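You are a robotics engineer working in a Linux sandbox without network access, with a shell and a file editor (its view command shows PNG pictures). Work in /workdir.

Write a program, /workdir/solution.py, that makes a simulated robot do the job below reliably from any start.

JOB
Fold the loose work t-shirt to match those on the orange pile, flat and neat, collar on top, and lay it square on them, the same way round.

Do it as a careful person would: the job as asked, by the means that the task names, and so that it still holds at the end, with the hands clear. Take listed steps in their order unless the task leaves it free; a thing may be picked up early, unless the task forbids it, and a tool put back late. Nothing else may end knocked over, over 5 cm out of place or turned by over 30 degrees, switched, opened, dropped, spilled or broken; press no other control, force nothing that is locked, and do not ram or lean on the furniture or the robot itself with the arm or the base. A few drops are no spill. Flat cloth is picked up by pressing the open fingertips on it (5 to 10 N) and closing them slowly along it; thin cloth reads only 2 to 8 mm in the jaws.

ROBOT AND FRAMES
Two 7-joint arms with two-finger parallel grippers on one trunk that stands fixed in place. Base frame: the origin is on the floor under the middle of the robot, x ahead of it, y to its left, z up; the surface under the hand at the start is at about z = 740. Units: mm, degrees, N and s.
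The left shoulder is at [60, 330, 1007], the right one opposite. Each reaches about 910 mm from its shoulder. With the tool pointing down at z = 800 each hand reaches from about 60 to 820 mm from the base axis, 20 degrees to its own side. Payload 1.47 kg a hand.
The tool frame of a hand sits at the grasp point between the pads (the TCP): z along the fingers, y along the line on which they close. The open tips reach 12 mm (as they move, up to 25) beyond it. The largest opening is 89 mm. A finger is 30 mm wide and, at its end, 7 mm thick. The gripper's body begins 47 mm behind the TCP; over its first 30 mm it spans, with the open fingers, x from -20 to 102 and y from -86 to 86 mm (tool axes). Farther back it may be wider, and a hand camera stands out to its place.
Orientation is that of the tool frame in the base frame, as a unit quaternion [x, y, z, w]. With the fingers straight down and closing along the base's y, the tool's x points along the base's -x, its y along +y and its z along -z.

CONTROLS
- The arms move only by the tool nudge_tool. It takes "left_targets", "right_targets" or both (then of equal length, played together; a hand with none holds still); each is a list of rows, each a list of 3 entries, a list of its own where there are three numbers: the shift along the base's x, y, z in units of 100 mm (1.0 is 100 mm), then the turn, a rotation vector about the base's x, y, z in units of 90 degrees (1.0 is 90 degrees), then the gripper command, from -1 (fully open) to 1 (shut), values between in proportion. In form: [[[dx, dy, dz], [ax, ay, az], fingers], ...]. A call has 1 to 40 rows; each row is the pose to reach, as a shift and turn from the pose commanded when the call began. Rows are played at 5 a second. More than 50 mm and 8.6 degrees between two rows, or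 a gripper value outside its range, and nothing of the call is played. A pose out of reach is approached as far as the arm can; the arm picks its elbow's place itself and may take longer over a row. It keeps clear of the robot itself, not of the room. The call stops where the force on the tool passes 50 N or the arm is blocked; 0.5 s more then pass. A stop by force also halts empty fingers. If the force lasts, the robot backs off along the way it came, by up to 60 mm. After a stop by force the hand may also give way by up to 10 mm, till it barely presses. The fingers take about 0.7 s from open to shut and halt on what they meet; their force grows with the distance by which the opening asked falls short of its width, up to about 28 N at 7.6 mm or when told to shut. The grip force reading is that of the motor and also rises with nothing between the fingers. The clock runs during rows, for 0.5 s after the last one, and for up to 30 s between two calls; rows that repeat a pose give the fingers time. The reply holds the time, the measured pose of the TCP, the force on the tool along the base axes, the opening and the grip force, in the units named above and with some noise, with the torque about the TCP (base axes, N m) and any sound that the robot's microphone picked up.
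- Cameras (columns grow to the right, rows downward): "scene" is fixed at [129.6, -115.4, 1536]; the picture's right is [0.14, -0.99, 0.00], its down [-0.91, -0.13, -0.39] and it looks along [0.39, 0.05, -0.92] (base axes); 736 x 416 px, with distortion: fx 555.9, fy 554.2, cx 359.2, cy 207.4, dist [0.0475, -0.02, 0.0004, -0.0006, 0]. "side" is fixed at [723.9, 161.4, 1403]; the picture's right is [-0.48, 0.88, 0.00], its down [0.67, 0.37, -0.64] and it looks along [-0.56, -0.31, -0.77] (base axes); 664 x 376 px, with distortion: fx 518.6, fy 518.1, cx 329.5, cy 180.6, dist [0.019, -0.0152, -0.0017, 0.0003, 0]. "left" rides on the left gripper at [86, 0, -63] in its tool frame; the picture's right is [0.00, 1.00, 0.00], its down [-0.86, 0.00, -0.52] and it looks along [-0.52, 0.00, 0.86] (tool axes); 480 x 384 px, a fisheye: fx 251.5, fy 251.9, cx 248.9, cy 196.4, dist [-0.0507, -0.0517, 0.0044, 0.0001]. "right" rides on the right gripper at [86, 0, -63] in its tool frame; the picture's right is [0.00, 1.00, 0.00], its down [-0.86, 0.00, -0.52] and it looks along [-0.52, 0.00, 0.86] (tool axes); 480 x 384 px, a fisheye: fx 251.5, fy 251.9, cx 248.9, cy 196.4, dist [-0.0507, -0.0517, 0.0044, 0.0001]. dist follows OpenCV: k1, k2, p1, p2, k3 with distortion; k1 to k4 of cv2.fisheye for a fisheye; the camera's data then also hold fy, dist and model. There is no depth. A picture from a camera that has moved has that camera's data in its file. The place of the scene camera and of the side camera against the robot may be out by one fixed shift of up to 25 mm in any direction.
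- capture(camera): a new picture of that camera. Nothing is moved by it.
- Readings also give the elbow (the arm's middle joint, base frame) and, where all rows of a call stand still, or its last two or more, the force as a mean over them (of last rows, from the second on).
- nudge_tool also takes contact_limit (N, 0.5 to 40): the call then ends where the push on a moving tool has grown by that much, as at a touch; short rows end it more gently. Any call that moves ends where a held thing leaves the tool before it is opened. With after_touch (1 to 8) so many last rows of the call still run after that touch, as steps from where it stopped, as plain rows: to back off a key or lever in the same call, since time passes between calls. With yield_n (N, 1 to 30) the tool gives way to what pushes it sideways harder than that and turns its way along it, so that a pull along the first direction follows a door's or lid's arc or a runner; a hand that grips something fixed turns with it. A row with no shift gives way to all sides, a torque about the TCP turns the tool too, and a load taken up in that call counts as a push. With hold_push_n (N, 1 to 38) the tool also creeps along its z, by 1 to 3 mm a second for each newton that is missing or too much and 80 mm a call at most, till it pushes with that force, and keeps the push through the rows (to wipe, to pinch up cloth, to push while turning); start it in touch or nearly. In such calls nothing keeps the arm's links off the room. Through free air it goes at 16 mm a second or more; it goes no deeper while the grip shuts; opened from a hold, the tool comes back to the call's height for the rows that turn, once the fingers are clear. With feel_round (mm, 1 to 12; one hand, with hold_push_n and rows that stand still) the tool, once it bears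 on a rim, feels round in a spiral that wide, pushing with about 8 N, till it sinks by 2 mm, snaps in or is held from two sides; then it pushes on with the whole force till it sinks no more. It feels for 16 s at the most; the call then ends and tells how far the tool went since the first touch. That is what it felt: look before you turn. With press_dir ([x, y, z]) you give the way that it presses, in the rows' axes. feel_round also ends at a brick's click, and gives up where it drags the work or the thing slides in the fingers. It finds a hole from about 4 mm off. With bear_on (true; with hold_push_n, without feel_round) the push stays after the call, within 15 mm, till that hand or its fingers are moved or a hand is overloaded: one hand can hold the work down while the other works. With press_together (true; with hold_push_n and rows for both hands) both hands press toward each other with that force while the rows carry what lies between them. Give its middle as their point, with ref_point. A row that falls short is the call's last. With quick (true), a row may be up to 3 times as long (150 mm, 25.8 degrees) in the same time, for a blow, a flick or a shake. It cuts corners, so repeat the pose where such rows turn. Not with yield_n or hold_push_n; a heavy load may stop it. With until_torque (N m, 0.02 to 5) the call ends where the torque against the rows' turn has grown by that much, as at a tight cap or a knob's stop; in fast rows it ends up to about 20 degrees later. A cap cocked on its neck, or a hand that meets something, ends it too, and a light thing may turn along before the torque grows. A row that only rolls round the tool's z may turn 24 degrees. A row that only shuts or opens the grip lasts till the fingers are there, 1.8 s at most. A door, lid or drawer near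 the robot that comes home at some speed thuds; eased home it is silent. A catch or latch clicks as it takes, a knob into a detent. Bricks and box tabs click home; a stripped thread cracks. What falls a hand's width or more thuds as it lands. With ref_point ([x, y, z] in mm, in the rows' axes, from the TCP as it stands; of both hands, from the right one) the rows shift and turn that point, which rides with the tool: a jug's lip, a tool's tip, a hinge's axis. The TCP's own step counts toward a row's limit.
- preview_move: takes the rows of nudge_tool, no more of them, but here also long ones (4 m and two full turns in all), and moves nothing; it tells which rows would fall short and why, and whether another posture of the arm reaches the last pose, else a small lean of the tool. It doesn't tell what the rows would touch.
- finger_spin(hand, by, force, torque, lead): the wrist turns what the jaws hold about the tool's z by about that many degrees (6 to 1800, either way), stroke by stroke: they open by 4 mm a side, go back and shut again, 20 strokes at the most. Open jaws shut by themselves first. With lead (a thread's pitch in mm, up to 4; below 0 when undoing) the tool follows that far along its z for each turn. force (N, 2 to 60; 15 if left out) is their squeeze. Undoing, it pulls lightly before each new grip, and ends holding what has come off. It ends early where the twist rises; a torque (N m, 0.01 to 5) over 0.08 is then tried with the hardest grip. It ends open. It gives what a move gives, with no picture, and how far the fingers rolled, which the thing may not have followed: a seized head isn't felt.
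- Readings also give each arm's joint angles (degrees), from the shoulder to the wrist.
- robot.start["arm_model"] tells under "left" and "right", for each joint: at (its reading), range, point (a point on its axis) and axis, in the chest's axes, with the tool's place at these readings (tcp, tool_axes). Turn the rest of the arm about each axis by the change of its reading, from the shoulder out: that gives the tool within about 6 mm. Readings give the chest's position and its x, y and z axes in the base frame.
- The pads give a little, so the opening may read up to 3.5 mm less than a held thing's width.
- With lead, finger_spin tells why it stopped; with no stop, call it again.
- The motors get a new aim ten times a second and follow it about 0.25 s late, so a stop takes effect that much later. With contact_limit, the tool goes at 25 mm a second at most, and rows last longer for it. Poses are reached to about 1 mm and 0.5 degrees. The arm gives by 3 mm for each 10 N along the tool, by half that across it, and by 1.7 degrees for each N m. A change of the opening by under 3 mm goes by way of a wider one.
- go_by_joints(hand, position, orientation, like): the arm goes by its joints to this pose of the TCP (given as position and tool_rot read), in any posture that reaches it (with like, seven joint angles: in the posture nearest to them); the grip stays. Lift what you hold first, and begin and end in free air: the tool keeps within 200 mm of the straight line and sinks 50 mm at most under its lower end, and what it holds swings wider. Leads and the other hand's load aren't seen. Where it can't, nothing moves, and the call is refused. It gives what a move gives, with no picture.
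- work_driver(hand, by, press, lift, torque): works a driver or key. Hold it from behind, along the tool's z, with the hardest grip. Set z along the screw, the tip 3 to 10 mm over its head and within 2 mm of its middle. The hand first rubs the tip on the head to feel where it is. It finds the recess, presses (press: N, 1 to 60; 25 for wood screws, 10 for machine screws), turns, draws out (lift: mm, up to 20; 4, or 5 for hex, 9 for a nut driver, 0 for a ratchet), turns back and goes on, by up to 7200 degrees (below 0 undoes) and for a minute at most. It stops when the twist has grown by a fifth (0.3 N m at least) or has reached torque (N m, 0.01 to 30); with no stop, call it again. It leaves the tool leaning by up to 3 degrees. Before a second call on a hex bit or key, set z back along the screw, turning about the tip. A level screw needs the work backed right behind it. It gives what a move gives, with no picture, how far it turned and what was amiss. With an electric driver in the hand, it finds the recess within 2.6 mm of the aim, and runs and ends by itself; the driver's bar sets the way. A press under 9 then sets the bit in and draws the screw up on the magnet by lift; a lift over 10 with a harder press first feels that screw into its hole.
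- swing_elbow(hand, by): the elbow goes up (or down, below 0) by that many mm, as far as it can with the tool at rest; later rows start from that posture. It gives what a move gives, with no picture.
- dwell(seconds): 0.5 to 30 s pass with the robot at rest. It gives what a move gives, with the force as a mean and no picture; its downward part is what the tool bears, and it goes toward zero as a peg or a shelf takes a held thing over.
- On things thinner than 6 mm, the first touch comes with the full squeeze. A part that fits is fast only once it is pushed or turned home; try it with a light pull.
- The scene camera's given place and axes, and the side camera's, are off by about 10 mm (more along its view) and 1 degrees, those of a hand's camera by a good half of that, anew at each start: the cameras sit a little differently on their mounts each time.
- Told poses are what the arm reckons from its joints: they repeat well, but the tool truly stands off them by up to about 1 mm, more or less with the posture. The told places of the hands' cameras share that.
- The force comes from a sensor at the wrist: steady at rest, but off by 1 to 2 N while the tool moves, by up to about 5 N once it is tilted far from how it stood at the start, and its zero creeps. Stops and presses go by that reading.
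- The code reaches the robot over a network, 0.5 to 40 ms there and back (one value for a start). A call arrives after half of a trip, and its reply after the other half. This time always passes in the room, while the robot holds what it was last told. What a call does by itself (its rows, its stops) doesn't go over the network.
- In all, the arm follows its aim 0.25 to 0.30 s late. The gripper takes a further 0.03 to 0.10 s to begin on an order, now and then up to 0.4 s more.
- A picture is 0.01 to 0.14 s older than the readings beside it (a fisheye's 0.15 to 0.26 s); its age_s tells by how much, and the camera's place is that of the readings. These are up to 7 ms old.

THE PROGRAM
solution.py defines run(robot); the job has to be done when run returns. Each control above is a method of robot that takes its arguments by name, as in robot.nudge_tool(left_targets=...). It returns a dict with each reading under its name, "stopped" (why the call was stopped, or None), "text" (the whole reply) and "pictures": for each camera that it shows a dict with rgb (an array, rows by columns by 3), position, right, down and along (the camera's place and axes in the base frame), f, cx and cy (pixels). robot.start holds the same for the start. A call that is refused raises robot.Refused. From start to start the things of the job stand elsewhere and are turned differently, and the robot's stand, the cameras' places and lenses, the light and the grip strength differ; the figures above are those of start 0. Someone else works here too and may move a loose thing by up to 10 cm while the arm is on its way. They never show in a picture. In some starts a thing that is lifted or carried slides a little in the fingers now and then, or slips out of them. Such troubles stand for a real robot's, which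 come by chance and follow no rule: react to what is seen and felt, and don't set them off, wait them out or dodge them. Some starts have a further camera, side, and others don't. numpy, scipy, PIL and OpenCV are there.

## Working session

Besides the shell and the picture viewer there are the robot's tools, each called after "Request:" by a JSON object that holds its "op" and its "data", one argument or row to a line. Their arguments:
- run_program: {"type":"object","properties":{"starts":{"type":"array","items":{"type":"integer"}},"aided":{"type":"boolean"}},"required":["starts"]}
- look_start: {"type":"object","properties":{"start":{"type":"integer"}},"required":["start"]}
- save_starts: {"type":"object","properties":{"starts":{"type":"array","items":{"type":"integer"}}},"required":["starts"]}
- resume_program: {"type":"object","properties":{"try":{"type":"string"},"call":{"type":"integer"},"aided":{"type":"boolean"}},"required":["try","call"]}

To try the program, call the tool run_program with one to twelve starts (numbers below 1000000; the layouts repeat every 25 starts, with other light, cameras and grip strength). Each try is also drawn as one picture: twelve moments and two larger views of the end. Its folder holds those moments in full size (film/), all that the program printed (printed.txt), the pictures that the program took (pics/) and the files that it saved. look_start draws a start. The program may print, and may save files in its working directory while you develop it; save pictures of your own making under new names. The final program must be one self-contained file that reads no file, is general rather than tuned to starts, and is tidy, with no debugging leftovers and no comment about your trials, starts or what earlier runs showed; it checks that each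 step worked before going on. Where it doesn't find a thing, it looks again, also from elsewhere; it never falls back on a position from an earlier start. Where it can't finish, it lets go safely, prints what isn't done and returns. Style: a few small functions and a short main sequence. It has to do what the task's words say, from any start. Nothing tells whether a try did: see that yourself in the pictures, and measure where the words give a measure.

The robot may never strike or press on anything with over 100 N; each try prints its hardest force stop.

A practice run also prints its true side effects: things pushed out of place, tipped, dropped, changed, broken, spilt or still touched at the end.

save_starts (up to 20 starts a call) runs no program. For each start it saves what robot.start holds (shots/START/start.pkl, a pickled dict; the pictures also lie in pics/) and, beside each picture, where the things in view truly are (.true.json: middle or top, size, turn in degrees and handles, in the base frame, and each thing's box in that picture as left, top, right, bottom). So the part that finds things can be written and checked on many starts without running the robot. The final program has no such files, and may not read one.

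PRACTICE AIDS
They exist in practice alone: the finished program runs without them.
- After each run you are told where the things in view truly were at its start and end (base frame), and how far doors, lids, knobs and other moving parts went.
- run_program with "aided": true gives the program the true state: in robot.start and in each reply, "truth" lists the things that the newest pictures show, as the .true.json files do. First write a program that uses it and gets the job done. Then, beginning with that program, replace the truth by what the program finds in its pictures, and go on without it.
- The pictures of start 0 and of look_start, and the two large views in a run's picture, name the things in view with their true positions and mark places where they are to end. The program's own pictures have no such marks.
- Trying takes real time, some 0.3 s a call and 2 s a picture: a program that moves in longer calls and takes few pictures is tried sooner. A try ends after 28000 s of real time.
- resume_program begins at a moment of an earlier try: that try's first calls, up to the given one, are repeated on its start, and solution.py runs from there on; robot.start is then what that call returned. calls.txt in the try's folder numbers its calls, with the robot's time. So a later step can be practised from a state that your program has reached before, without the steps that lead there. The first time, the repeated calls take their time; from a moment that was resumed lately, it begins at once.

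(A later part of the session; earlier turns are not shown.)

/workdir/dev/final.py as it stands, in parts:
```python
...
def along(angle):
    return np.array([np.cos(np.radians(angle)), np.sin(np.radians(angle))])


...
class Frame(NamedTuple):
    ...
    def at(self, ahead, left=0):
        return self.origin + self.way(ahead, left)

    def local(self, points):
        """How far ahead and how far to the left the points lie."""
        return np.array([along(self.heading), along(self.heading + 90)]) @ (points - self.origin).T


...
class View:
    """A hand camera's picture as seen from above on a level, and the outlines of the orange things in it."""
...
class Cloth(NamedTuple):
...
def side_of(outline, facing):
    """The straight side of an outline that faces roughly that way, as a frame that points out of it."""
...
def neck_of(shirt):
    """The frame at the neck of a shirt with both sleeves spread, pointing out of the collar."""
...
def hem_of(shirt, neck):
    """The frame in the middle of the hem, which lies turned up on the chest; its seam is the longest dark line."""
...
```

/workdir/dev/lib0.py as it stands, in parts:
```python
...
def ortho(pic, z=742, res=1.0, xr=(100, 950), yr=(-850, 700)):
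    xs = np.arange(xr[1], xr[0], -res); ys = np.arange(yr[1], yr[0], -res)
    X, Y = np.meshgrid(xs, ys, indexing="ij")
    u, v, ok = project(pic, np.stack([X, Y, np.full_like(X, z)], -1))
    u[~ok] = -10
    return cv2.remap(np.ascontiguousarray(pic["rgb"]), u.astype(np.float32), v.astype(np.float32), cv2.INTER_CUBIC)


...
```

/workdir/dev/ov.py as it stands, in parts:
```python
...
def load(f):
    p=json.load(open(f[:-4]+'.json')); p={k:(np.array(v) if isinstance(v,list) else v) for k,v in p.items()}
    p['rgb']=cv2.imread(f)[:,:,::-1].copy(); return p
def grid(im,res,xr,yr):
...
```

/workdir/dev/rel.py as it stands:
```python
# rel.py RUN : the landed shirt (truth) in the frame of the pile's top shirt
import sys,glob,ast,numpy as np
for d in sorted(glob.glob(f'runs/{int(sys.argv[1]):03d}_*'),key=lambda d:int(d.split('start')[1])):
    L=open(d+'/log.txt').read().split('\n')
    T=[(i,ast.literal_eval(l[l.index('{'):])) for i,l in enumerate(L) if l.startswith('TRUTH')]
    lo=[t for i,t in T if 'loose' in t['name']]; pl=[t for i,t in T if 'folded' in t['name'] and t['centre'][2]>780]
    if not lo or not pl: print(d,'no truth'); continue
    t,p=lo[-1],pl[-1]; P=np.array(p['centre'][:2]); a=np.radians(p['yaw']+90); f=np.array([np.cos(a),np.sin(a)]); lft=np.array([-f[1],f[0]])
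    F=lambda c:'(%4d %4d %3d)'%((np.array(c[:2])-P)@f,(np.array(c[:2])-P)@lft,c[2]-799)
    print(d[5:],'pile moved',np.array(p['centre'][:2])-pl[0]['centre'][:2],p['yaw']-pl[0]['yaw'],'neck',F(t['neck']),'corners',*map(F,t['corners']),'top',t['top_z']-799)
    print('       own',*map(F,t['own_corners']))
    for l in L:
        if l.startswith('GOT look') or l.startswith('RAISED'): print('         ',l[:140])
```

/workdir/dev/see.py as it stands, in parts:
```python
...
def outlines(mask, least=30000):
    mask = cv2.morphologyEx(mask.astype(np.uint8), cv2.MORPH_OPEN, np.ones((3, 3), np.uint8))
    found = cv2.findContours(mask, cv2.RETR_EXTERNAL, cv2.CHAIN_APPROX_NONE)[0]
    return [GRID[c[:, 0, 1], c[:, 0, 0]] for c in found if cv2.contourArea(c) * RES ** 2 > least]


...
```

Request:
{"op": "run_program", "data": {
  "starts": [120,100,104,108,112,115,116,118,121],
  "aided": true
}}

```text
start 120: the program ran to its end; ended at 324 s after 168 calls; force stops 0; side effects: none; picture: runs/040_start120/film.png
truly, at the start (base frame, mm): loose work t-shirt middle [433.0, 116.0, 744.0], its own corners (two of the hem, then the upper outer ends) [[451.0, 429.0, 747.0], [621.0, -35.0, 746.0], [513.0, -263.0, 741.0], [508.0, 460.0, 741.0]], the middle of its top edge [642.0, 99.0, 742.0], 64% lying open
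truly, at the end (base frame, mm): loose work t-shirt middle [405.0, -511.0, 812.0], its own corners (two of the hem, then the upper outer ends) [[564.0, -445.0, 803.0], [538.0, -606.0, 808.0], [474.0, -463.0, 823.0], [454.0, -546.0, 819.0]], the middle of its top edge [593.0, -525.0, 800.0], 29% lying open; folded orange t-shirt middle [427.0, -514.0, 789.0], turned -96.0 degrees
Done: the shirt lies folded on the pile.

start 100: the program ran to its end; ended at 341 s after 188 calls; force stops 0; side effects: none; picture: runs/040_start100/film.png
truly, at the start (base frame, mm): loose work t-shirt middle [455.0, 51.0, 744.0], its own corners (two of the hem, then the upper outer ends) [[474.0, 364.0, 747.0], [642.0, -100.0, 746.0], [534.0, -328.0, 741.0], [531.0, 395.0, 741.0]], the middle of its top edge [664.0, 34.0, 742.0], 64% lying open
truly, at the end (base frame, mm): loose work t-shirt middle [413.0, -576.0, 813.0], its own corners (two of the hem, then the upper outer ends) [[558.0, -473.0, 802.0], [573.0, -636.0, 808.0], [495.0, -544.0, 818.0], [476.0, -606.0, 804.0]], the middle of its top edge [596.0, -550.0, 800.0], 28% lying open; folded orange t-shirt middle [435.0, -570.0, 789.0], turned -84.0 degrees
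Done: the shirt lies folded on the pile.

start 104: the program ran to its end; ended at 408 s after 212 calls; force stops 0; side effects: none; picture: runs/040_start104/film.png
truly, at the start (base frame, mm): loose work t-shirt middle [478.0, 41.0, 744.0], its own corners (two of the hem, then the upper outer ends) [[474.0, 355.0, 747.0], [676.0, -96.0, 746.0], [584.0, -332.0, 741.0], [529.0, 390.0, 741.0]], the middle of its top edge [687.0, 39.0, 742.0], 64% lying open
truly, at the end (base frame, mm): loose work t-shirt middle [434.0, -605.0, 813.0], its own corners (two of the hem, then the upper outer ends) [[581.0, -566.0, 804.0], [573.0, -698.0, 810.0], [506.0, -580.0, 824.0], [499.0, -619.0, 821.0]], the middle of its top edge [621.0, -631.0, 800.0], 28% lying open; folded orange t-shirt middle [464.0, -598.0, 789.0], turned -97.0 degrees
Done: the shirt lies folded on the pile.

start 108: the program ran to its end; ended at 107 s after 64 calls; force stops 0; side effects: none; picture: runs/040_start108/film.png
truly, at the start (base frame, mm): loose work t-shirt middle [496.0, 30.0, 744.0], its own corners (two of the hem, then the upper outer ends) [[505.0, 343.0, 747.0], [689.0, -115.0, 746.0], [588.0, -347.0, 741.0], [561.0, 376.0, 741.0]], the middle of its top edge [706.0, 20.0, 742.0], 64% lying open
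truly, at the end (base frame, mm): loose work t-shirt middle [499.0, -18.0, 748.0], its own corners (two of the hem, then the upper outer ends) [[552.0, -51.0, 746.0], [637.0, -69.0, 746.0], [619.0, -345.0, 741.0], [535.0, 354.0, 741.0]], the middle of its top edge [709.0, 12.0, 742.0], 58% lying open; folded orange t-shirt middle [456.0, -574.0, 789.0], turned -83.0 degrees; folded orange t-shirt middle [465.0, -573.0, 769.0], turned -82.0 degrees; folded orange t-shirt middle [470.0, -565.0, 749.0], turned -84.0 degrees
Not done: the shirt does not lie folded and square on the pile; turn over: the hem cannot be made out

start 112: the program ran to its end; ended at 341 s after 176 calls; force stops 0; side effects: none; picture: runs/040_start112/film.png
truly, at the start (base frame, mm): loose work t-shirt middle [454.0, 27.0, 744.0], its own corners (two of the hem, then the upper outer ends) [[480.0, 340.0, 747.0], [638.0, -128.0, 746.0], [525.0, -354.0, 741.0], [538.0, 370.0, 741.0]], the middle of its top edge [663.0, 6.0, 742.0], 64% lying open
truly, at the end (base frame, mm): loose work t-shirt middle [422.0, -572.0, 813.0], its own corners (two of the hem, then the upper outer ends) [[576.0, -491.0, 803.0], [557.0, -661.0, 805.0], [512.0, -544.0, 829.0], [487.0, -614.0, 808.0]], the middle of its top edge [607.0, -597.0, 800.0], 28% lying open; folded orange t-shirt middle [456.0, -565.0, 789.0], turned -96.0 degrees
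Done: the shirt lies folded on the pile.

start 115: the program ran to its end; ended at 332 s after 173 calls; force stops 0; side effects: none; picture: runs/040_start115/film.png
truly, at the start (base frame, mm): loose work t-shirt middle [451.0, 79.0, 744.0], its own corners (two of the hem, then the upper outer ends) [[437.0, 392.0, 747.0], [653.0, -52.0, 746.0], [570.0, -290.0, 741.0], [490.0, 429.0, 741.0]], the middle of its top edge [661.0, 84.0, 742.0], 64% lying open
truly, at the end (base frame, mm): loose work t-shirt middle [396.0, -601.0, 812.0], its own corners (two of the hem, then the upper outer ends) [[538.0, -495.0, 804.0], [535.0, -622.0, 811.0], [465.0, -550.0, 808.0], [469.0, -637.0, 822.0]], the middle of its top edge [581.0, -579.0, 800.0], 29% lying open; folded orange t-shirt middle [418.0, -598.0, 789.0], turned -84.0 degrees
Done: the shirt lies folded on the pile.

start 116: the program ran to its end; ended at 131 s after 73 calls; force stops 0; side effects: none; picture: runs/040_start116/film.png
truly, at the start (base frame, mm): loose work t-shirt middle [426.0, 75.0, 744.0], its own corners (two of the hem, then the upper outer ends) [[456.0, 388.0, 747.0], [607.0, -83.0, 746.0], [491.0, -307.0, 741.0], [514.0, 417.0, 741.0]], the middle of its top edge [633.0, 50.0, 742.0], 64% lying open
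truly, at the end (base frame, mm): loose work t-shirt middle [376.0, -62.0, 765.0], its own corners (two of the hem, then the upper outer ends) [[403.0, -1.0, 745.0], [463.0, -50.0, 742.0], [394.0, -272.0, 758.0], [454.0, 26.0, 741.0]], the middle of its top edge [406.0, -179.0, 786.0], 22% lying open; folded orange t-shirt middle [485.0, -571.0, 789.0], turned -99.0 degrees; folded orange t-shirt middle [493.0, -585.0, 769.0], turned -98.0 degrees; folded orange t-shirt middle [499.0, -577.0, 749.0], turned -101.0 degrees
Not done: the shirt does not lie folded and square on the pile; turn over: the shirt does not lie with its sleeves spread and its collar away from the robot

start 118: the program ran to its end; ended at 313 s after 159 calls; force stops 0; side effects: none; picture: runs/040_start118/film.png
truly, at the start (base frame, mm): loose work t-shirt middle [450.0, 32.0, 744.0], its own corners (two of the hem, then the upper outer ends) [[495.0, 342.0, 746.0], [623.0, -135.0, 746.0], [496.0, -353.0, 741.0], [555.0, 368.0, 741.0]], the middle of its top edge [656.0, -3.0, 742.0], 64% lying open
truly, at the end (base frame, mm): loose work t-shirt middle [435.0, -580.0, 811.0], its own corners (two of the hem, then the upper outer ends) [[560.0, -465.0, 812.0], [591.0, -657.0, 807.0], [505.0, -527.0, 811.0], [503.0, -624.0, 814.0]], the middle of its top edge [618.0, -565.0, 800.0], 29% lying open; folded orange t-shirt middle [453.0, -575.0, 789.0], turned -87.0 degrees
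Done: the shirt lies folded on the pile.

start 121: the program ran to its end; ended at 372 s after 192 calls; force stops 0; side effects: none; picture: runs/040_start121/film.png
truly, at the start (base frame, mm): loose work t-shirt middle [436.0, 57.0, 744.0], its own corners (two of the hem, then the upper outer ends) [[427.0, 371.0, 747.0], [637.0, -77.0, 746.0], [550.0, -314.0, 741.0], [481.0, 407.0, 741.0]], the middle of its top edge [646.0, 59.0, 742.0], 64% lying open
truly, at the end (base frame, mm): loose work t-shirt middle [396.0, -599.0, 811.0], its own corners (two of the hem, then the upper outer ends) [[553.0, -526.0, 804.0], [561.0, -690.0, 806.0], [465.0, -558.0, 809.0], [455.0, -647.0, 823.0]], the middle of its top edge [576.0, -610.0, 800.0], 29% lying open; folded orange t-shirt middle [418.0, -586.0, 789.0], turned -90.0 degrees
Done: the shirt lies folded on the pile.
```

```bash
cd /workdir; cp dev/final.py solution.py; for d in runs/040_*; do echo $d; grep "MODE\|INJECT\|RAISED\|Error\|crashed" $d/log.txt | cut -c1-150 | tr '\n' ';'; echo; done; python3 dev/rel.py 40 | grep -v "GOT look\|RAISED"
```

```text
runs/040_start100
MODE break_moves;INJECT break turn_over True;INJECT break turn_over False;INJECT break turn_over True;INJECT break turn_over True;INJECT break measure_pile False;INJECT break fold_side True;INJECT break fold_up True;INJECT break fold_up True;INJECT break fold_up True;INJECT break slide False;INJECT break slide False;INJECT break lay_on True;INJECT break lay_on True;INJECT break lay_on True;INJECT break pat_flat False;
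runs/040_start104
MODE miss_all;INJECT miss turn_over;RAISED turn_over Missed('injected');INJECT miss fold_side;RAISED fold_side Missed('injected');INJECT miss fold_up;RAISED grip_end Missed('injected');RAISED fold_up Missed('injected');INJECT miss lay_on;RAISED grip_end Missed('injected');RAISED lay_on Missed('injected');
runs/040_start108
MODE miss_shoulder;INJECT miss turn_over;RAISED turn_over Missed('injected');RAISED hem_of Missed('the hem cannot be made out');RAISED turn_over Missed('the hem cannot be made out');RAISED hem_of Missed('the hem cannot be made out');RAISED turn_over Missed('the hem cannot be made out');RAISED hem_of Missed('the hem cannot be made out');RAISED turn_over Missed('the hem cannot be made out');
runs/040_start112
MODE slip_lay;INJECT slip lay_on;RAISED lay_on Missed('the cloth slipped out of the fingers');
runs/040_start115
MODE slip_up;INJECT slip fold_up;RAISED fold_up Missed('the cloth slipped out of the fingers');
runs/040_start116
MODE slip_hem;INJECT slip turn_over;RAISED turn_over Missed('the cloth slipped out of the fingers');RAISED pinch Missed('the cloth has moved');RAISED turn_over Missed('the cloth has moved');RAISED neck_of Missed('the shirt does not lie with its sleeves spread and its collar away from the robot');RAISED turn_over Missed('the shirt does not lie with its sleeves spread and its collar away from the robot');RAISED neck_of Missed('the shirt does not lie with its sleeves spread and its collar away from the robot');RAISED turn_over Missed('the shirt does not lie with its sleeves spread and its collar away from the robot');
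runs/040_start118
MODE slip_side;INJECT slip fold_side;
runs/040_start120
MODE break_pinch;INJECT break turn_over;INJECT break turn_over;INJECT break fold_side;INJECT break fold_up;INJECT break lay_on;
runs/040_start121
MODE break_twice;INJECT break fold_up;INJECT break fold_up;RAISED pinch Missed(Refused('injected'));RAISED grip_end Missed(Refused('injected'));RAISED fold_up Missed(Refused('injected'));INJECT break lay_on;INJECT break lay_on;RAISED pinch Missed(Refused('injected'));RAISED grip_end Missed(Refused('injected'));RAISED lay_on Missed(Refused('injected'));
040_start100 pile moved [7. 7.] 3.0 neck ( 162    3   1) corners (-176  124  12) (-171 -142  15) ( 159 -131   5) ( 148  139   9) top 40.0
       own ( 132   83   3) ( 130  -80   9) (  62   19  19) (  37  -40   5)
040_start104 pile moved [4. 1.] -1.0 neck ( 159  -13   1) corners (-177 -138  31) ( 140 -149  -1) ( 152  123   6) (-176  128  15) top 44.0
       own ( 112   46   5) ( 120  -85  11) (  39   22  25) (  37  -16  22)
040_start108 pile moved [0. 0.] 0.0 neck ( 322  550 -57) corners (  -5  785 -42) (  35  273 -56) ( 189  207 -58) ( 170  929 -57) top -7.0
       own ( 159  507 -53) ( 241  479 -53) ( 189  207 -58) ( 191  911 -58)
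040_start112 pile moved [4. 3.] -1.0 neck ( 153  -16   1) corners (-186 -137  16) ( 137 -151   0) ( 142  118   7) (-182  118   8) top 42.0
       own ( 111   86   4) ( 110  -84   6) (  53   26  30) (  35  -45   9)
040_start115 pile moved [8. 6.] 2.0 neck ( 164    1   1) corners (-186  122  22) (-174 -140  12) ( 149 -145  13) ( 152  137   7) top 38.0
       own ( 130   89   5) ( 113  -36  12) (  51   42   9) (  46  -44  23)
040_start116 pile moved [0. 0.] 0.0 neck (-139  374 -13) corners (-401  506 -65) (-164  271 -36) ( -44  543 -48) (-124  632 -43) top 16.0
       own (-170  550 -54) (-103  511 -57) (-136  281 -41) (-124  584 -58)
040_start118 pile moved [ 4. 10.] 3.0 neck ( 165    1   1) corners (-174  130   9) (-170 -144  15) ( 157 -146   3) ( 151  136  12) top 36.0
       own ( 112  104  13) ( 133  -89   8) (  54   45  12) (  47  -51  15)
040_start120 pile moved [4. 7.] 2.0 neck ( 166    6   1) corners (-166 -132  24) ( 153 -140   2) ( 149  142  -1) (-176  135  10) top 45.0
       own ( 129   82   4) ( 120  -79   9) (  41   55  24) (  30  -29  20)
040_start121 pile moved [1. 9.] 0.0 neck ( 158  -24   1) corners (-177  119  24) (-170 -148  14) ( 140 -154  -3) ( 144  123  20) top 37.0
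       own ( 135   60   5) ( 143 -104   7) (  47   28  10) (  37  -61  24)
```

View /workdir/runs/040_start116/film.png

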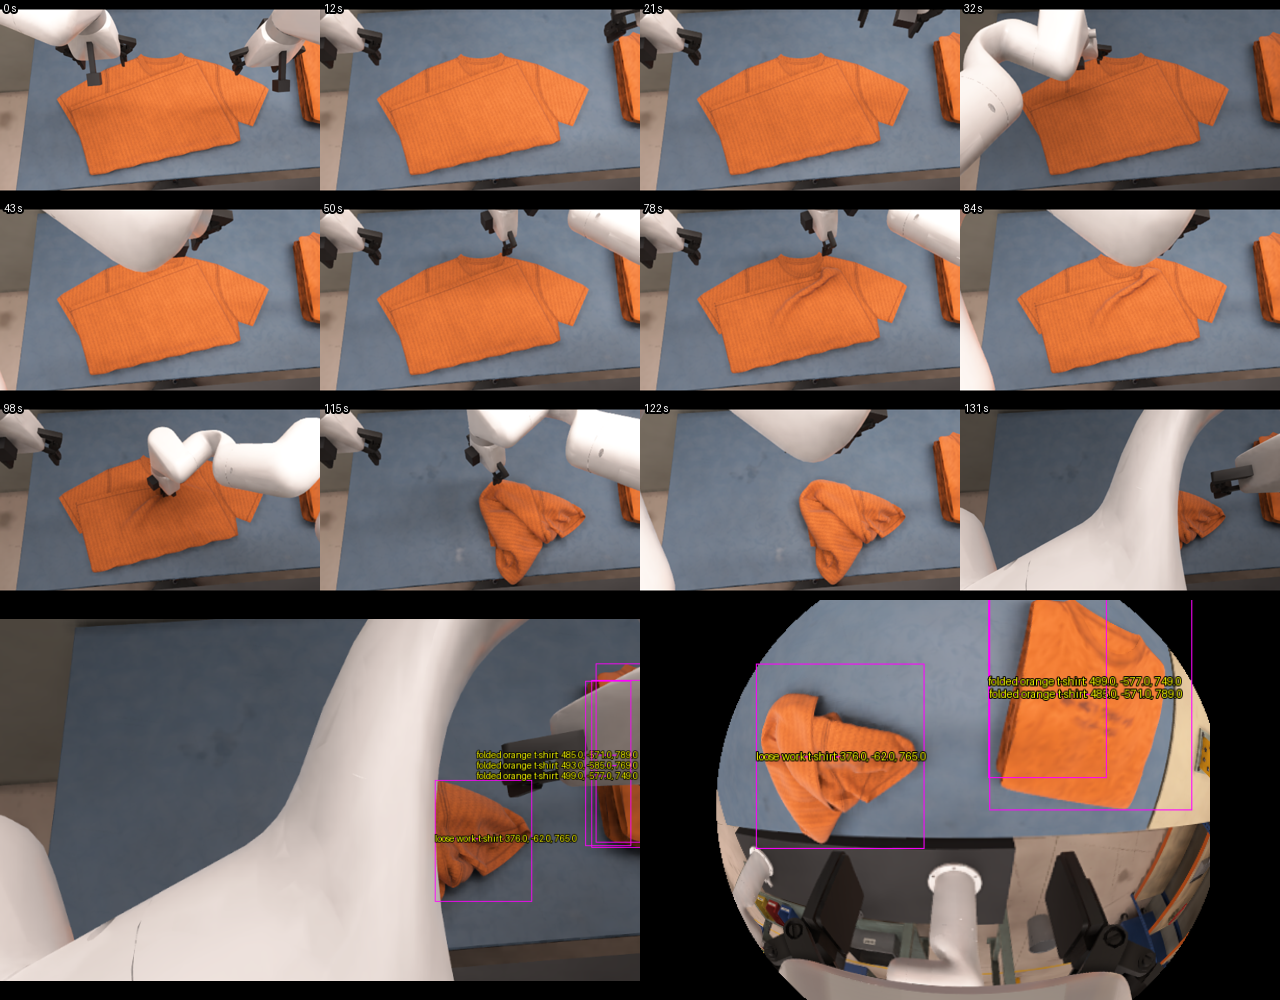

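```bash
cd /workdir; python3 - <<'P'
import sys,glob; sys.path.insert(0,'dev')
from ov import *
ims=[]
for d in ('runs/040_start116','runs/040_start108'):
    fs=sorted(glob.glob(d+'/pics/*_left.png')); print([f[-12:] for f in fs])
    fs=[f for f in fs if load(f)['position'][2]>1200][-5:]
    ims.append(np.hstack([grid(ortho(load(f),744,1.5,(150,800),(-450,480)),1.5,(150,800),(-450,480)) for f in (fs[0],fs[1],fs[2])]))
cv2.imwrite('dev/m.png',np.vstack(ims)[:,:,::-1])
P
grep -v TRUTH runs/040_start116/log.txt | sed -n '/INJECT/,$p' | sed 's/q=\[[^]]*\]//g' | cut -c1-220 | head -30
```

```text
['000_left.png', '024_left.png', '027_left.png', '031_left.png', '035_left.png', '039_left.png', '056_left.png', '070_left.png', '077_left.png', '080_left.png', '084_left.png', '089_left.png']
['000_left.png', '024_left.png', '027_left.png', '031_left.png', '035_left.png', '039_left.png', '053_left.png', '064_left.png', '069_left.png', '073_left.png', '078_left.png']
INJECT slip turn_over
RAISED turn_over Missed('the cloth slipped out of the fingers')
#41 nudge  t=78.0 wall=476   | l p=[440, 350, 1095] F=[0.0, 0.2, 0.0] w=88.9 g=0.1  | r p=[581, 1, 922] F=[0.1, 0.0, 0.1] w=88.5 g=0.1 
#42 go_by look/view_from t=80.8 wall=481   | l p=[440, 350, 1095] F=[0.1, 0.0, 0.0] w=88.9 g=0.0  | r p=[440, -350, 1095] F=[0.3, 0.1, -0.1] w=88.5 g=0.0 
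#43 go_by look/view_from t=82.7 wall=483   | l p=[369, 56, 1225] F=[-0.1, -0.1, -0.1] w=88.9 g=0.0  | r p=[440, -350, 1095] F=[0.3, 0.2, -0.1] w=88.5 g=0.1 
#45 capture left look/view_from
GOT look cloth at [442.  58. 744.] frame [446.1, 53.0, -83.2, 744.2, 333.9]
GOT loose_side ['frame [281.6, 31.1, 12.5, 0.0, 0.0]', array([ 494., -310.]), array([586., 294.])]
GOT neck_of frame [633.9, 56.5, -0.6, 0.0, 0.0]
GOT hem_of frame [399.2, 187.5, 31.9, 0.0, 0.0]
#46 go_by turn_over t=86.3 wall=490   | l p=[440, 349, 1095] F=[-0.2, 0.0, 0.0] w=88.9 g=0.0  | r p=[440, -350, 1095] F=[0.4, 0.2, -0.4] w=88.5 g=0.0 
#47 go_by turn_over t=89.1 wall=494   | l p=[440, 349, 1095] F=[0.1, 0.0, 0.0] w=88.9 g=0.1  | r p=[485, 50, 923] F=[0.2, -0.3, 0.1] w=88.5 g=0.1 
#48 nudge turn_over/pinch/pinch t=90.4 wall=497   | l p=[440, 349, 1095] F=[-0.3, 0.0, -0.1] w=88.9 g=0.0  | r p=[484, 50, 863] F=[0.5, -0.1, 0.4] w=36.1 g=0.2 
#50 capture right turn_over/pinch/pinch
#51 nudge turn_over/pinch/pinch t=92.9 wall=509   | l p=[440, 349, 1095] F=[0.1, -0.1, -0.1] w=88.9 g=0.2  | r p=[485, 49, 773] F=[0.1, -0.2, 0.3] w=36.1 g=0.1 
#52 nudge turn_over/pinch/pinch t=98.5 wall=626   | l p=[440, 349, 1095] F=[0.1, 0.1, -0.1] w=88.9 g=0.0  | r p=[484, 50, 770] F=[-0.3, -0.1, 2.3] w=4.6 g=28.0 
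GOT pinch None
#53 nudge turn_over t=101.7 wall=688   | l p=[440, 349, 1095] F=[0.0, 0.0, 0.0] w=88.9 g=0.0  | r p=[294, -140, 1048] F=[-0.1, 0.2, -1.7] w=4.6 g=27.6 
#54 nudge turn_over/pinch/pinch t=104.7 wall=730   | l p=[602, -89, 860] F=[0.2, 0.5, 1.0] w=35.7 g=0.0  | r p=[294, -140, 1048] F=[-0.5, 0.1, -1.7] w=4.6 g=27.9 
#56 capture left turn_over/pinch/pinch
RAISED pinch Missed('the cloth has moved')
RAISED turn_over Missed('the cloth has moved')
#57 nudge  t=115.3 wall=885   | l p=[440, 350, 1095] F=[-0.2, 0.0, -0.1] w=88.9 g=0.0  | r p=[484, 50, 923] F=[0.0, -0.1, 0.0] w=88.9 g=0.0 
#58 go_by look/view_from t=118.1 wall=890   | l p=[440, 350, 1095] F=[-0.2, -0.1, 0.0] w=88.9 g=0.0  | r p=[440, -350, 1095] F=[0.2, 0.0, -0.2] w=88.9 g=0.1 
#59 go_by look/view_from t=120.6 wall=893   | l p=[373, 59, 1224] F=[-0.3, 0.0, 0.0] w=88.9 g=0.1  | r p=[440, -350, 1094] F=[0.1, -0.3, 0.0] w=88.9 g=0.3 
#61 capture left look/view_from
#62 go_by look/view_from t=123.3 wall=899   | l p=[280, -105, 1225] F=[-0.3, 0.1, -0.1] w=88.9 g=0.0  | r p=[440, -350, 1094] F=[0.3, 0.1, -0.1] w=88.9 g=0.0 
#64 capture left look/view_from
GOT look cloth at [349. -99. 744.] frame [371.5, -100.7, -86.9, 360.6, 213.0]
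GOT loose_side ['frame [267.5, -131.3, 33.2, 0.0, 0.0]', array([ 432., -222.]), array([478.,  74.])]
```

View /workdir/dev/m.png

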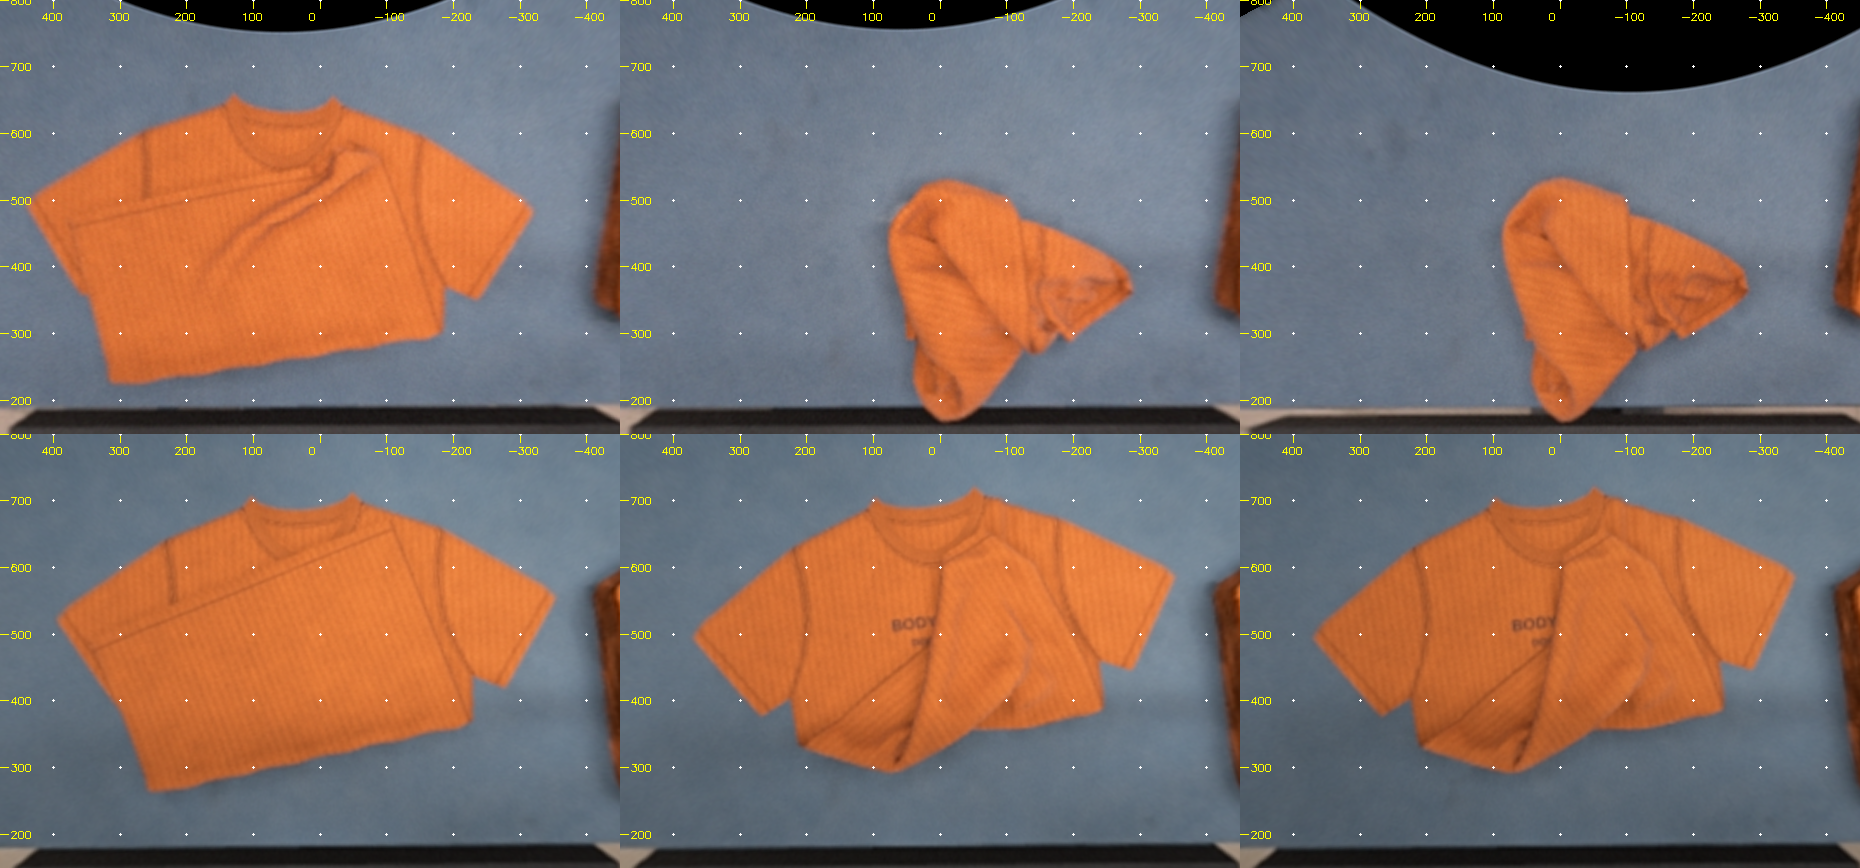

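```bash
cd /workdir; cat dev/t6.py; cat > dev/t10.py <<'P'
import sys,glob,re; sys.path.insert(0,'dev')
from ov import load
import numpy as np, importlib
F=importlib.import_module(sys.argv[1]); 
from multiprocessing import Pool
def one(d):
    out=[]
    for f in sorted(glob.glob(d+'/pics/*_left.png'))[5:9]:
        p=load(f)
        if p['position'][2]<1200: continue
        p['f']=p.get('f',p.get('fx'))
        v=F.View(p,np.zeros(6),F.FLAT)
        try:
            s=F.Cloth(v.outlines[-1],v); n=F.neck_of(s)
        except Exception as e: continue
        try: h=F.hem_of(s,n)
        except F.Missed as e: out.append(f'{f[5:]} {e}'); continue
        skew=h.heading-n.heading
        c=F.side_of(s.outline,180+n.heading)
        cs=c.heading-180-n.heading
        # distance from the neck to the crease along the shirt's axis
        dist=-c.local(n.origin)[0]/np.cos(np.radians(cs))
        pred=n.at(-dist)+(F.SHIRT_LENGTH-dist)*F.along(n.heading+2*cs)
        out.append('%s skew %.1f 2*crease %.1f diff %.1f  dist %.0f  hem-pred %s origin %s'%(f[5:],skew,2*cs,skew-2*cs,dist,np.round(h.local(pred)),np.round(h.origin,1)))
    return out
if __name__=='__main__':
    with Pool(4) as P:
        for o in P.map(one,sorted(sum([glob.glob(f'runs/{r}_*') for r in sys.argv[2:]],[]))):
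            for l in o: print(l)
P
python3 dev/t10.py final 037 038 040 > /tmp/a.txt; cut -c1-140 /tmp/a.txt
```

```text
import sys,glob,re,ast; sys.path.insert(0,'dev')
import final as F, numpy as np, cv2
from ov import load
from scipy.ndimage import gaussian_filter1d
def views(run):
    for d in sorted(glob.glob(f'runs/{run}_*')):
        L=open(d+'/log.txt').read().split('\n')
        cal=[np.array(l[l.index('[')+1:-1].split(),float) for l in L if l.startswith('GOT calibrate')]
        mount=dict(zip(('right','left'),cal))
        caps=[(i,l.split()) for i,l in enumerate(L) if re.match(r'#\d+ capture',l)]
        fs=sorted(f for f in glob.glob(d+'/pics/*.png') if '/000_' not in f)
        for (i,c),f in zip(caps,fs):
            T=[ast.literal_eval(l[l.index('{'):]) for l in L[i+1:i+5] if l.startswith('TRUTH') and 'loose' in l]
            nxt=[l for l in L[i+1:i+9] if not l.startswith('TRUTH')]
            yield d,f,c[2],(c[3] if len(c)>3 else ''),mount.get(c[2]),(T[0] if T else None),nxt
if __name__=='__main__':
  for run in sys.argv[1:]:
    for d,f,hand,where,mount,t,nxt in views(run):
        if not any('neck_of' in l and 'GOT' in l for l in nxt[:4]): continue
        shirt=F.View(load(f),mount,F.FLAT).cloth(np.array(t['centre']))
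        neck=F.neck_of(shirt)
        red = np.log(shirt.view.rgb[..., 0] + 1.0)
        inner = cv2.erode(shirt.cells(), np.ones((13, 13))) > 0
        dark, points = (cv2.GaussianBlur(red, (0, 0), 3) - red)[inner], F.GRID[inner] - neck.origin
        lines = []
        for skew in np.arange(-35, 35, 0.25):
            bins = np.int32(np.round(points @ F.along(neck.heading + skew))) + 1000
            sums = gaussian_filter1d(np.bincount(bins, dark - dark.mean()), 1.5)
            lines.append((sums.max(), skew, sums.argmax() - 1000))
        strength, skew, seam = max(lines)
        crease = (F.SHIRT_LENGTH - seam - 14) / (1 + np.cos(np.radians(skew)))
        hem=F.Frame(neck.at(-crease) + (F.SHIRT_LENGTH - crease) * F.along(neck.heading + skew), neck.heading + skew)
        print(f[5:],'ratio %.1f'%(strength/np.median([l[0] for l in lines])),'skew',skew,'seam',seam,'true hem corners',hem.local(np.array(t['own_corners'])[:2,:2]).T.round().tolist(),'neck err',neck.local(np.array(t['neck'][:2])).round())
037_start200/pics/039_left.png skew 19.5 2*crease 26.7 diff -7.2  dist 366  hem-pred [28. 34.] origin [559.5 135.8]
037_start200/pics/068_left.png skew -12.5 2*crease -24.0 diff 11.5  dist 400  hem-pred [-93. -65.] origin [628.9  48.1]
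037_start201/pics/039_left.png skew 19.8 2*crease 28.8 diff -9.0  dist 372  hem-pred [18. 44.] origin [559.1 145.2]
037_start201/pics/068_left.png skew -12.8 2*crease -24.6 diff 11.9  dist 407  hem-pred [-108.  -67.] origin [642.3  55.1]
037_start202/pics/039_left.png skew 19.8 2*crease 27.5 diff -7.8  dist 361  hem-pred [37. 36.] origin [558.4 149.7]
037_start202/pics/068_left.png skew -11.2 2*crease -21.7 diff 10.4  dist 391  hem-pred [-81. -59.] origin [630.8  58.2]
037_start203/pics/039_left.png skew 19.8 2*crease 27.9 diff -8.1  dist 357  hem-pred [43. 37.] origin [557.4 101.7]
037_start203/pics/068_left.png skew -11.5 2*crease -21.9 diff 10.4  dist 386  hem-pred [-69. -59.] origin [624.  55.]
037_start204/pics/039_left.png skew 19.8 2*crease 28.0 diff -8.2  dist 360  hem-pred [39. 38.] origin [576.7 140.1]
037_start204/pics/068_left.png skew -12.5 2*crease -23.6 diff 11.1  dist 393  hem-pred [-81. -63.] origin [628.4  56. ]
037_start205/pics/039_left.png skew 19.5 2*crease 26.2 diff -6.7  dist 363  hem-pred [34. 30.] origin [612.3 206.1]
037_start205/pics/057_left.png skew 20.0 2*crease 27.9 diff -7.9  dist 362  hem-pred [38. 36.] origin [552.3 198.5]
037_start205/pics/087_left.png skew -12.8 2*crease -23.8 diff 11.1  dist 397  hem-pred [-87. -63.] origin [621.   48.2]
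037_start206/pics/039_left.png skew 20.0 2*crease 28.6 diff -8.6  dist 360  hem-pred [38. 40.] origin [551.3 243.2]
037_start206/pics/058_left.png skew 22.0 2*crease 33.1 diff -11.1  dist 364  hem-pred [39. 52.] origin [481.3 226.2]
037_start206/pics/087_left.png skew -12.8 2*crease -24.6 diff 11.9  dist 393  hem-pred [-83. -67.] origin [623.3  40.3]
037_start207/pics/039_left.png skew 19.5 2*crease 25.9 diff -6.4  dist 369  hem-pred [25. 29.] origin [619.5 240. ]
037_start207/pics/057_left.png skew 20.5 2*crease 27.4 diff -6.9  dist 368  hem-pred [30. 31.] origin [568.9 242.5]
037_start207/pics/087_left.png skew -12.8 2*crease -24.5 diff 11.8  dist 402  hem-pred [ -8. -56.] origin [559.4  51.5]
037_start208/pics/039_left.png skew 19.5 2*crease 26.8 diff -7.3  dist 365  hem-pred [29. 34.] origin [597.3 105.3]
037_start208/pics/068_left.png skew -12.5 2*crease -24.4 diff 11.9  dist 402  hem-pred [-98. -67.] origin [626.2  41.1]
037_start209/pics/039_left.png skew 20.0 2*crease 27.4 diff -7.4  dist 370  hem-pred [20. 36.] origin [592.9 197. ]
037_start209/pics/057_left.png skew 20.0 2*crease 27.8 diff -7.8  dist 369  hem-pred [27. 36.] origin [555.5 187.1]
037_start209/pics/087_left.png skew -11.2 2*crease -19.5 diff 8.3  dist 399  hem-pred [-91. -49.] origin [631.8  52.2]
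037_start210/pics/039_left.png skew 19.5 2*crease 26.4 diff -6.9  dist 361  hem-pred [38. 31.] origin [549.8 101.1]
037_start210/pics/068_left.png skew -12.0 2*crease -23.9 diff 11.9  dist 396  hem-pred [-88. -67.] origin [627.6  46.1]
037_start211/pics/039_left.png skew 20.0 2*crease 27.8 diff -7.8  dist 364  hem-pred [32. 36.] origin [623.6 218.1]
037_start211/pics/058_left.png skew 20.0 2*crease 28.8 diff -8.8  dist 363  hem-pred [36. 41.] origin [546.9 196.2]
037_start211/pics/087_left.png skew -12.5 2*crease -24.9 diff 12.4  dist 399  hem-pred [-94. -69.] origin [632.9  56.3]
038_start212/pics/039_left.png skew 19.8 2*crease 27.4 diff -7.7  dist 369  hem-pred [23. 37.] origin [559.2  98.5]
038_start212/pics/068_left.png skew -12.5 2*crease -22.8 diff 10.3  dist 403  hem-pred [-10. -50.] origin [533.7  28.6]
038_start213/pics/039_left.png skew 19.8 2*crease 27.3 diff -7.5  dist 373  hem-pred [15. 37.] origin [580.6 106. ]
038_start213/pics/068_left.png skew -12.8 2*crease -23.8 diff 11.1  dist 410  hem-pred [-112.  -63.] origin [641.7  45.4]
038_start214/pics/039_left.png skew 19.8 2*crease 26.2 diff -6.5  dist 363  hem-pred [34. 29.] origin [600.5 167.8]
038_start214/pics/057_left.png skew 21.8 2*crease 27.2 diff -5.5  dist 361  hem-pred [47. 21.] origin [567.1 175.4]
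038_start214/pics/087_left.png skew -13.0 2*crease -24.1 diff 11.1  dist 396  hem-pred [ -0. -54.] origin [537.4  27.2]
038_start215/pics/039_left.png skew 20.2 2*crease 28.5 diff -8.3  dist 367  hem-pred [26. 39.] origin [549.9 177.9]
038_start215/pics/068_left.png skew -13.0 2*crease -24.5 diff 11.5  dist 402  hem-pred [ -9. -55.] origin [543.1  43.4]
038_start216/pics/039_left.png skew 19.2 2*crease 26.2 diff -6.9  dist 358  hem-pred [43. 31.] origin [534.7 157.3]
038_start216/pics/068_left.png skew -12.8 2*crease -24.7 diff 11.9  dist 393  hem-pred [-81. -67.] origin [630.7  47.7]
038_start217/pics/039_left.png skew 19.5 2*crease 26.6 diff -7.1  dist 361  hem-pred [38. 32.] origin [561.5 148.5]
038_start217/pics/068_left.png skew -12.5 2*crease -24.8 diff 12.3  dist 395  hem-pred [-87. -69.] origin [628.9  44. ]
038_start218/pics/039_left.png skew 19.8 2*crease 26.5 diff -6.7  dist 370  hem-pred [22. 32.] origin [559.9 110.1]
038_start218/pics/068_left.png skew -12.5 2*crease -24.0 diff 11.5  dist 403  hem-pred [-99. -65.] origin [629.9  52.2]
038_start219/pics/039_left.png skew 19.8 2*crease 27.4 diff -7.6  dist 364  hem-pred [33. 35.] origin [593.8 132.4]
038_start219/pics/068_left.png skew -12.8 2*crease -23.8 diff 11.1  dist 397  hem-pred [-88. -63.] origin [632.4  51.8]
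038_start220/pics/039_left.png skew 20.0 2*crease 27.9 diff -7.9  dist 366  hem-pred [27. 37.] origin [537.5 199.4]
038_start220/pics/068_left.png skew -12.0 2*crease -23.6 diff 11.6  dist 402  hem-pred [-99. -65.] origin [629.2  51.9]
038_start221/pics/039_left.png skew 19.8 2*crease 28.1 diff -8.3  dist 363  hem-pred [33. 39.] origin [537.6 147. ]
038_start221/pics/068_left.png skew -12.5 2*crease -21.2 diff 8.7  dist 390  hem-pred [-72. -51.] origin [627.7  47.4]
038_start222/pics/039_left.png skew 19.8 2*crease 27.5 diff -7.8  dist 368  hem-pred [23. 37.] origin [562.5  58.4]
038_start223/pics/039_left.png skew 19.8 2*crease 27.1 diff -7.4  dist 367  hem-pred [28. 35.] origin [639.5 207.5]
038_start223/pics/058_left.png skew 20.5 2*crease 28.0 diff -7.5  dist 366  hem-pred [36. 33.] origin [567.9 184.4]
038_start223/pics/087_left.png skew -12.5 2*crease -25.5 diff 13.0  dist 401  hem-pred [-101.  -72.] origin [633.9  82.6]
040_start100/pics/039_left.png skew 19.8 2*crease 27.4 diff -7.7  dist 366  hem-pred [27. 36.] origin [557.5 140.8]
040_start100/pics/078_left.png skew -12.8 2*crease -23.8 diff 11.1  dist 399  hem-pred [-94. -63.] origin [627.4  52.9]
040_start104/pics/039_left.png skew 19.8 2*crease 28.3 diff -8.6  dist 357  hem-pred [44. 40.] origin [561.3 141.5]
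040_start104/pics/054_left.png skew 18.5 2*crease 28.1 diff -9.6  dist 356  hem-pred [44. 45.] origin [567.6 138.3]
040_start104/pics/084_left.png skew -12.2 2*crease -24.6 diff 12.4  dist 393  hem-pred [-86. -69.] origin [619.3  64. ]
040_start108/pics/039_left.png skew 19.8 2*crease 27.7 diff -7.9  dist 358  hem-pred [41. 36.] origin [579.9 122.8]
040_start108/pics/064_left.png the hem cannot be made out
040_start108/pics/069_left.png the hem cannot be made out
040_start112/pics/039_left.png skew 19.8 2*crease 28.0 diff -8.3  dist 371  hem-pred [19. 40.] origin [558.3 118.6]
040_start112/pics/068_left.png skew -12.0 2*crease -21.3 diff 9.3  dist 402  hem-pred [-96. -54.] origin [626.  58.]
040_start115/pics/039_left.png skew 20.0 2*crease 28.4 diff -8.4  dist 356  hem-pred [45. 38.] origin [538.8 175.6]
040_start115/pics/068_left.png skew -12.8 2*crease -25.0 diff 12.3  dist 392  hem-pred [-80. -69.] origin [624.3  49.2]
040_start116/pics/039_left.png skew 19.8 2*crease 27.4 diff -7.6  dist 366  hem-pred [27. 36.] origin [531.3 157.3]
040_start116/pics/056_left.png skew 32.8 2*crease 26.4 diff 6.3  dist 359  hem-pred [144. -78.] origin [396.8 191.4]
040_start118/pics/039_left.png skew 20.0 2*crease 26.9 diff -6.9  dist 360  hem-pred [41. 31.] origin [562.6 108.3]
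040_start118/pics/068_left.png skew -13.0 2*crease -25.0 diff 12.0  dist 394  hem-pred [-83. -68.] origin [632.4  42. ]
040_start120/pics/039_left.png skew 19.8 2*crease 27.5 diff -7.8  dist 366  hem-pred [28. 37.] origin [531.  205.1]
040_start120/pics/073_left.png skew -12.5 2*crease -21.3 diff 8.8  dist 397  hem-pred [-86. -52.] origin [618.8  50.9]
040_start121/pics/039_left.png skew 20.0 2*crease 28.4 diff -8.4  dist 367  hem-pred [25. 40.] origin [534.  153.1]
040_start121/pics/068_left.png skew -13.0 2*crease -25.0 diff 12.0  dist 403  hem-pred [-99. -67.] origin [631.4  47.2]
```

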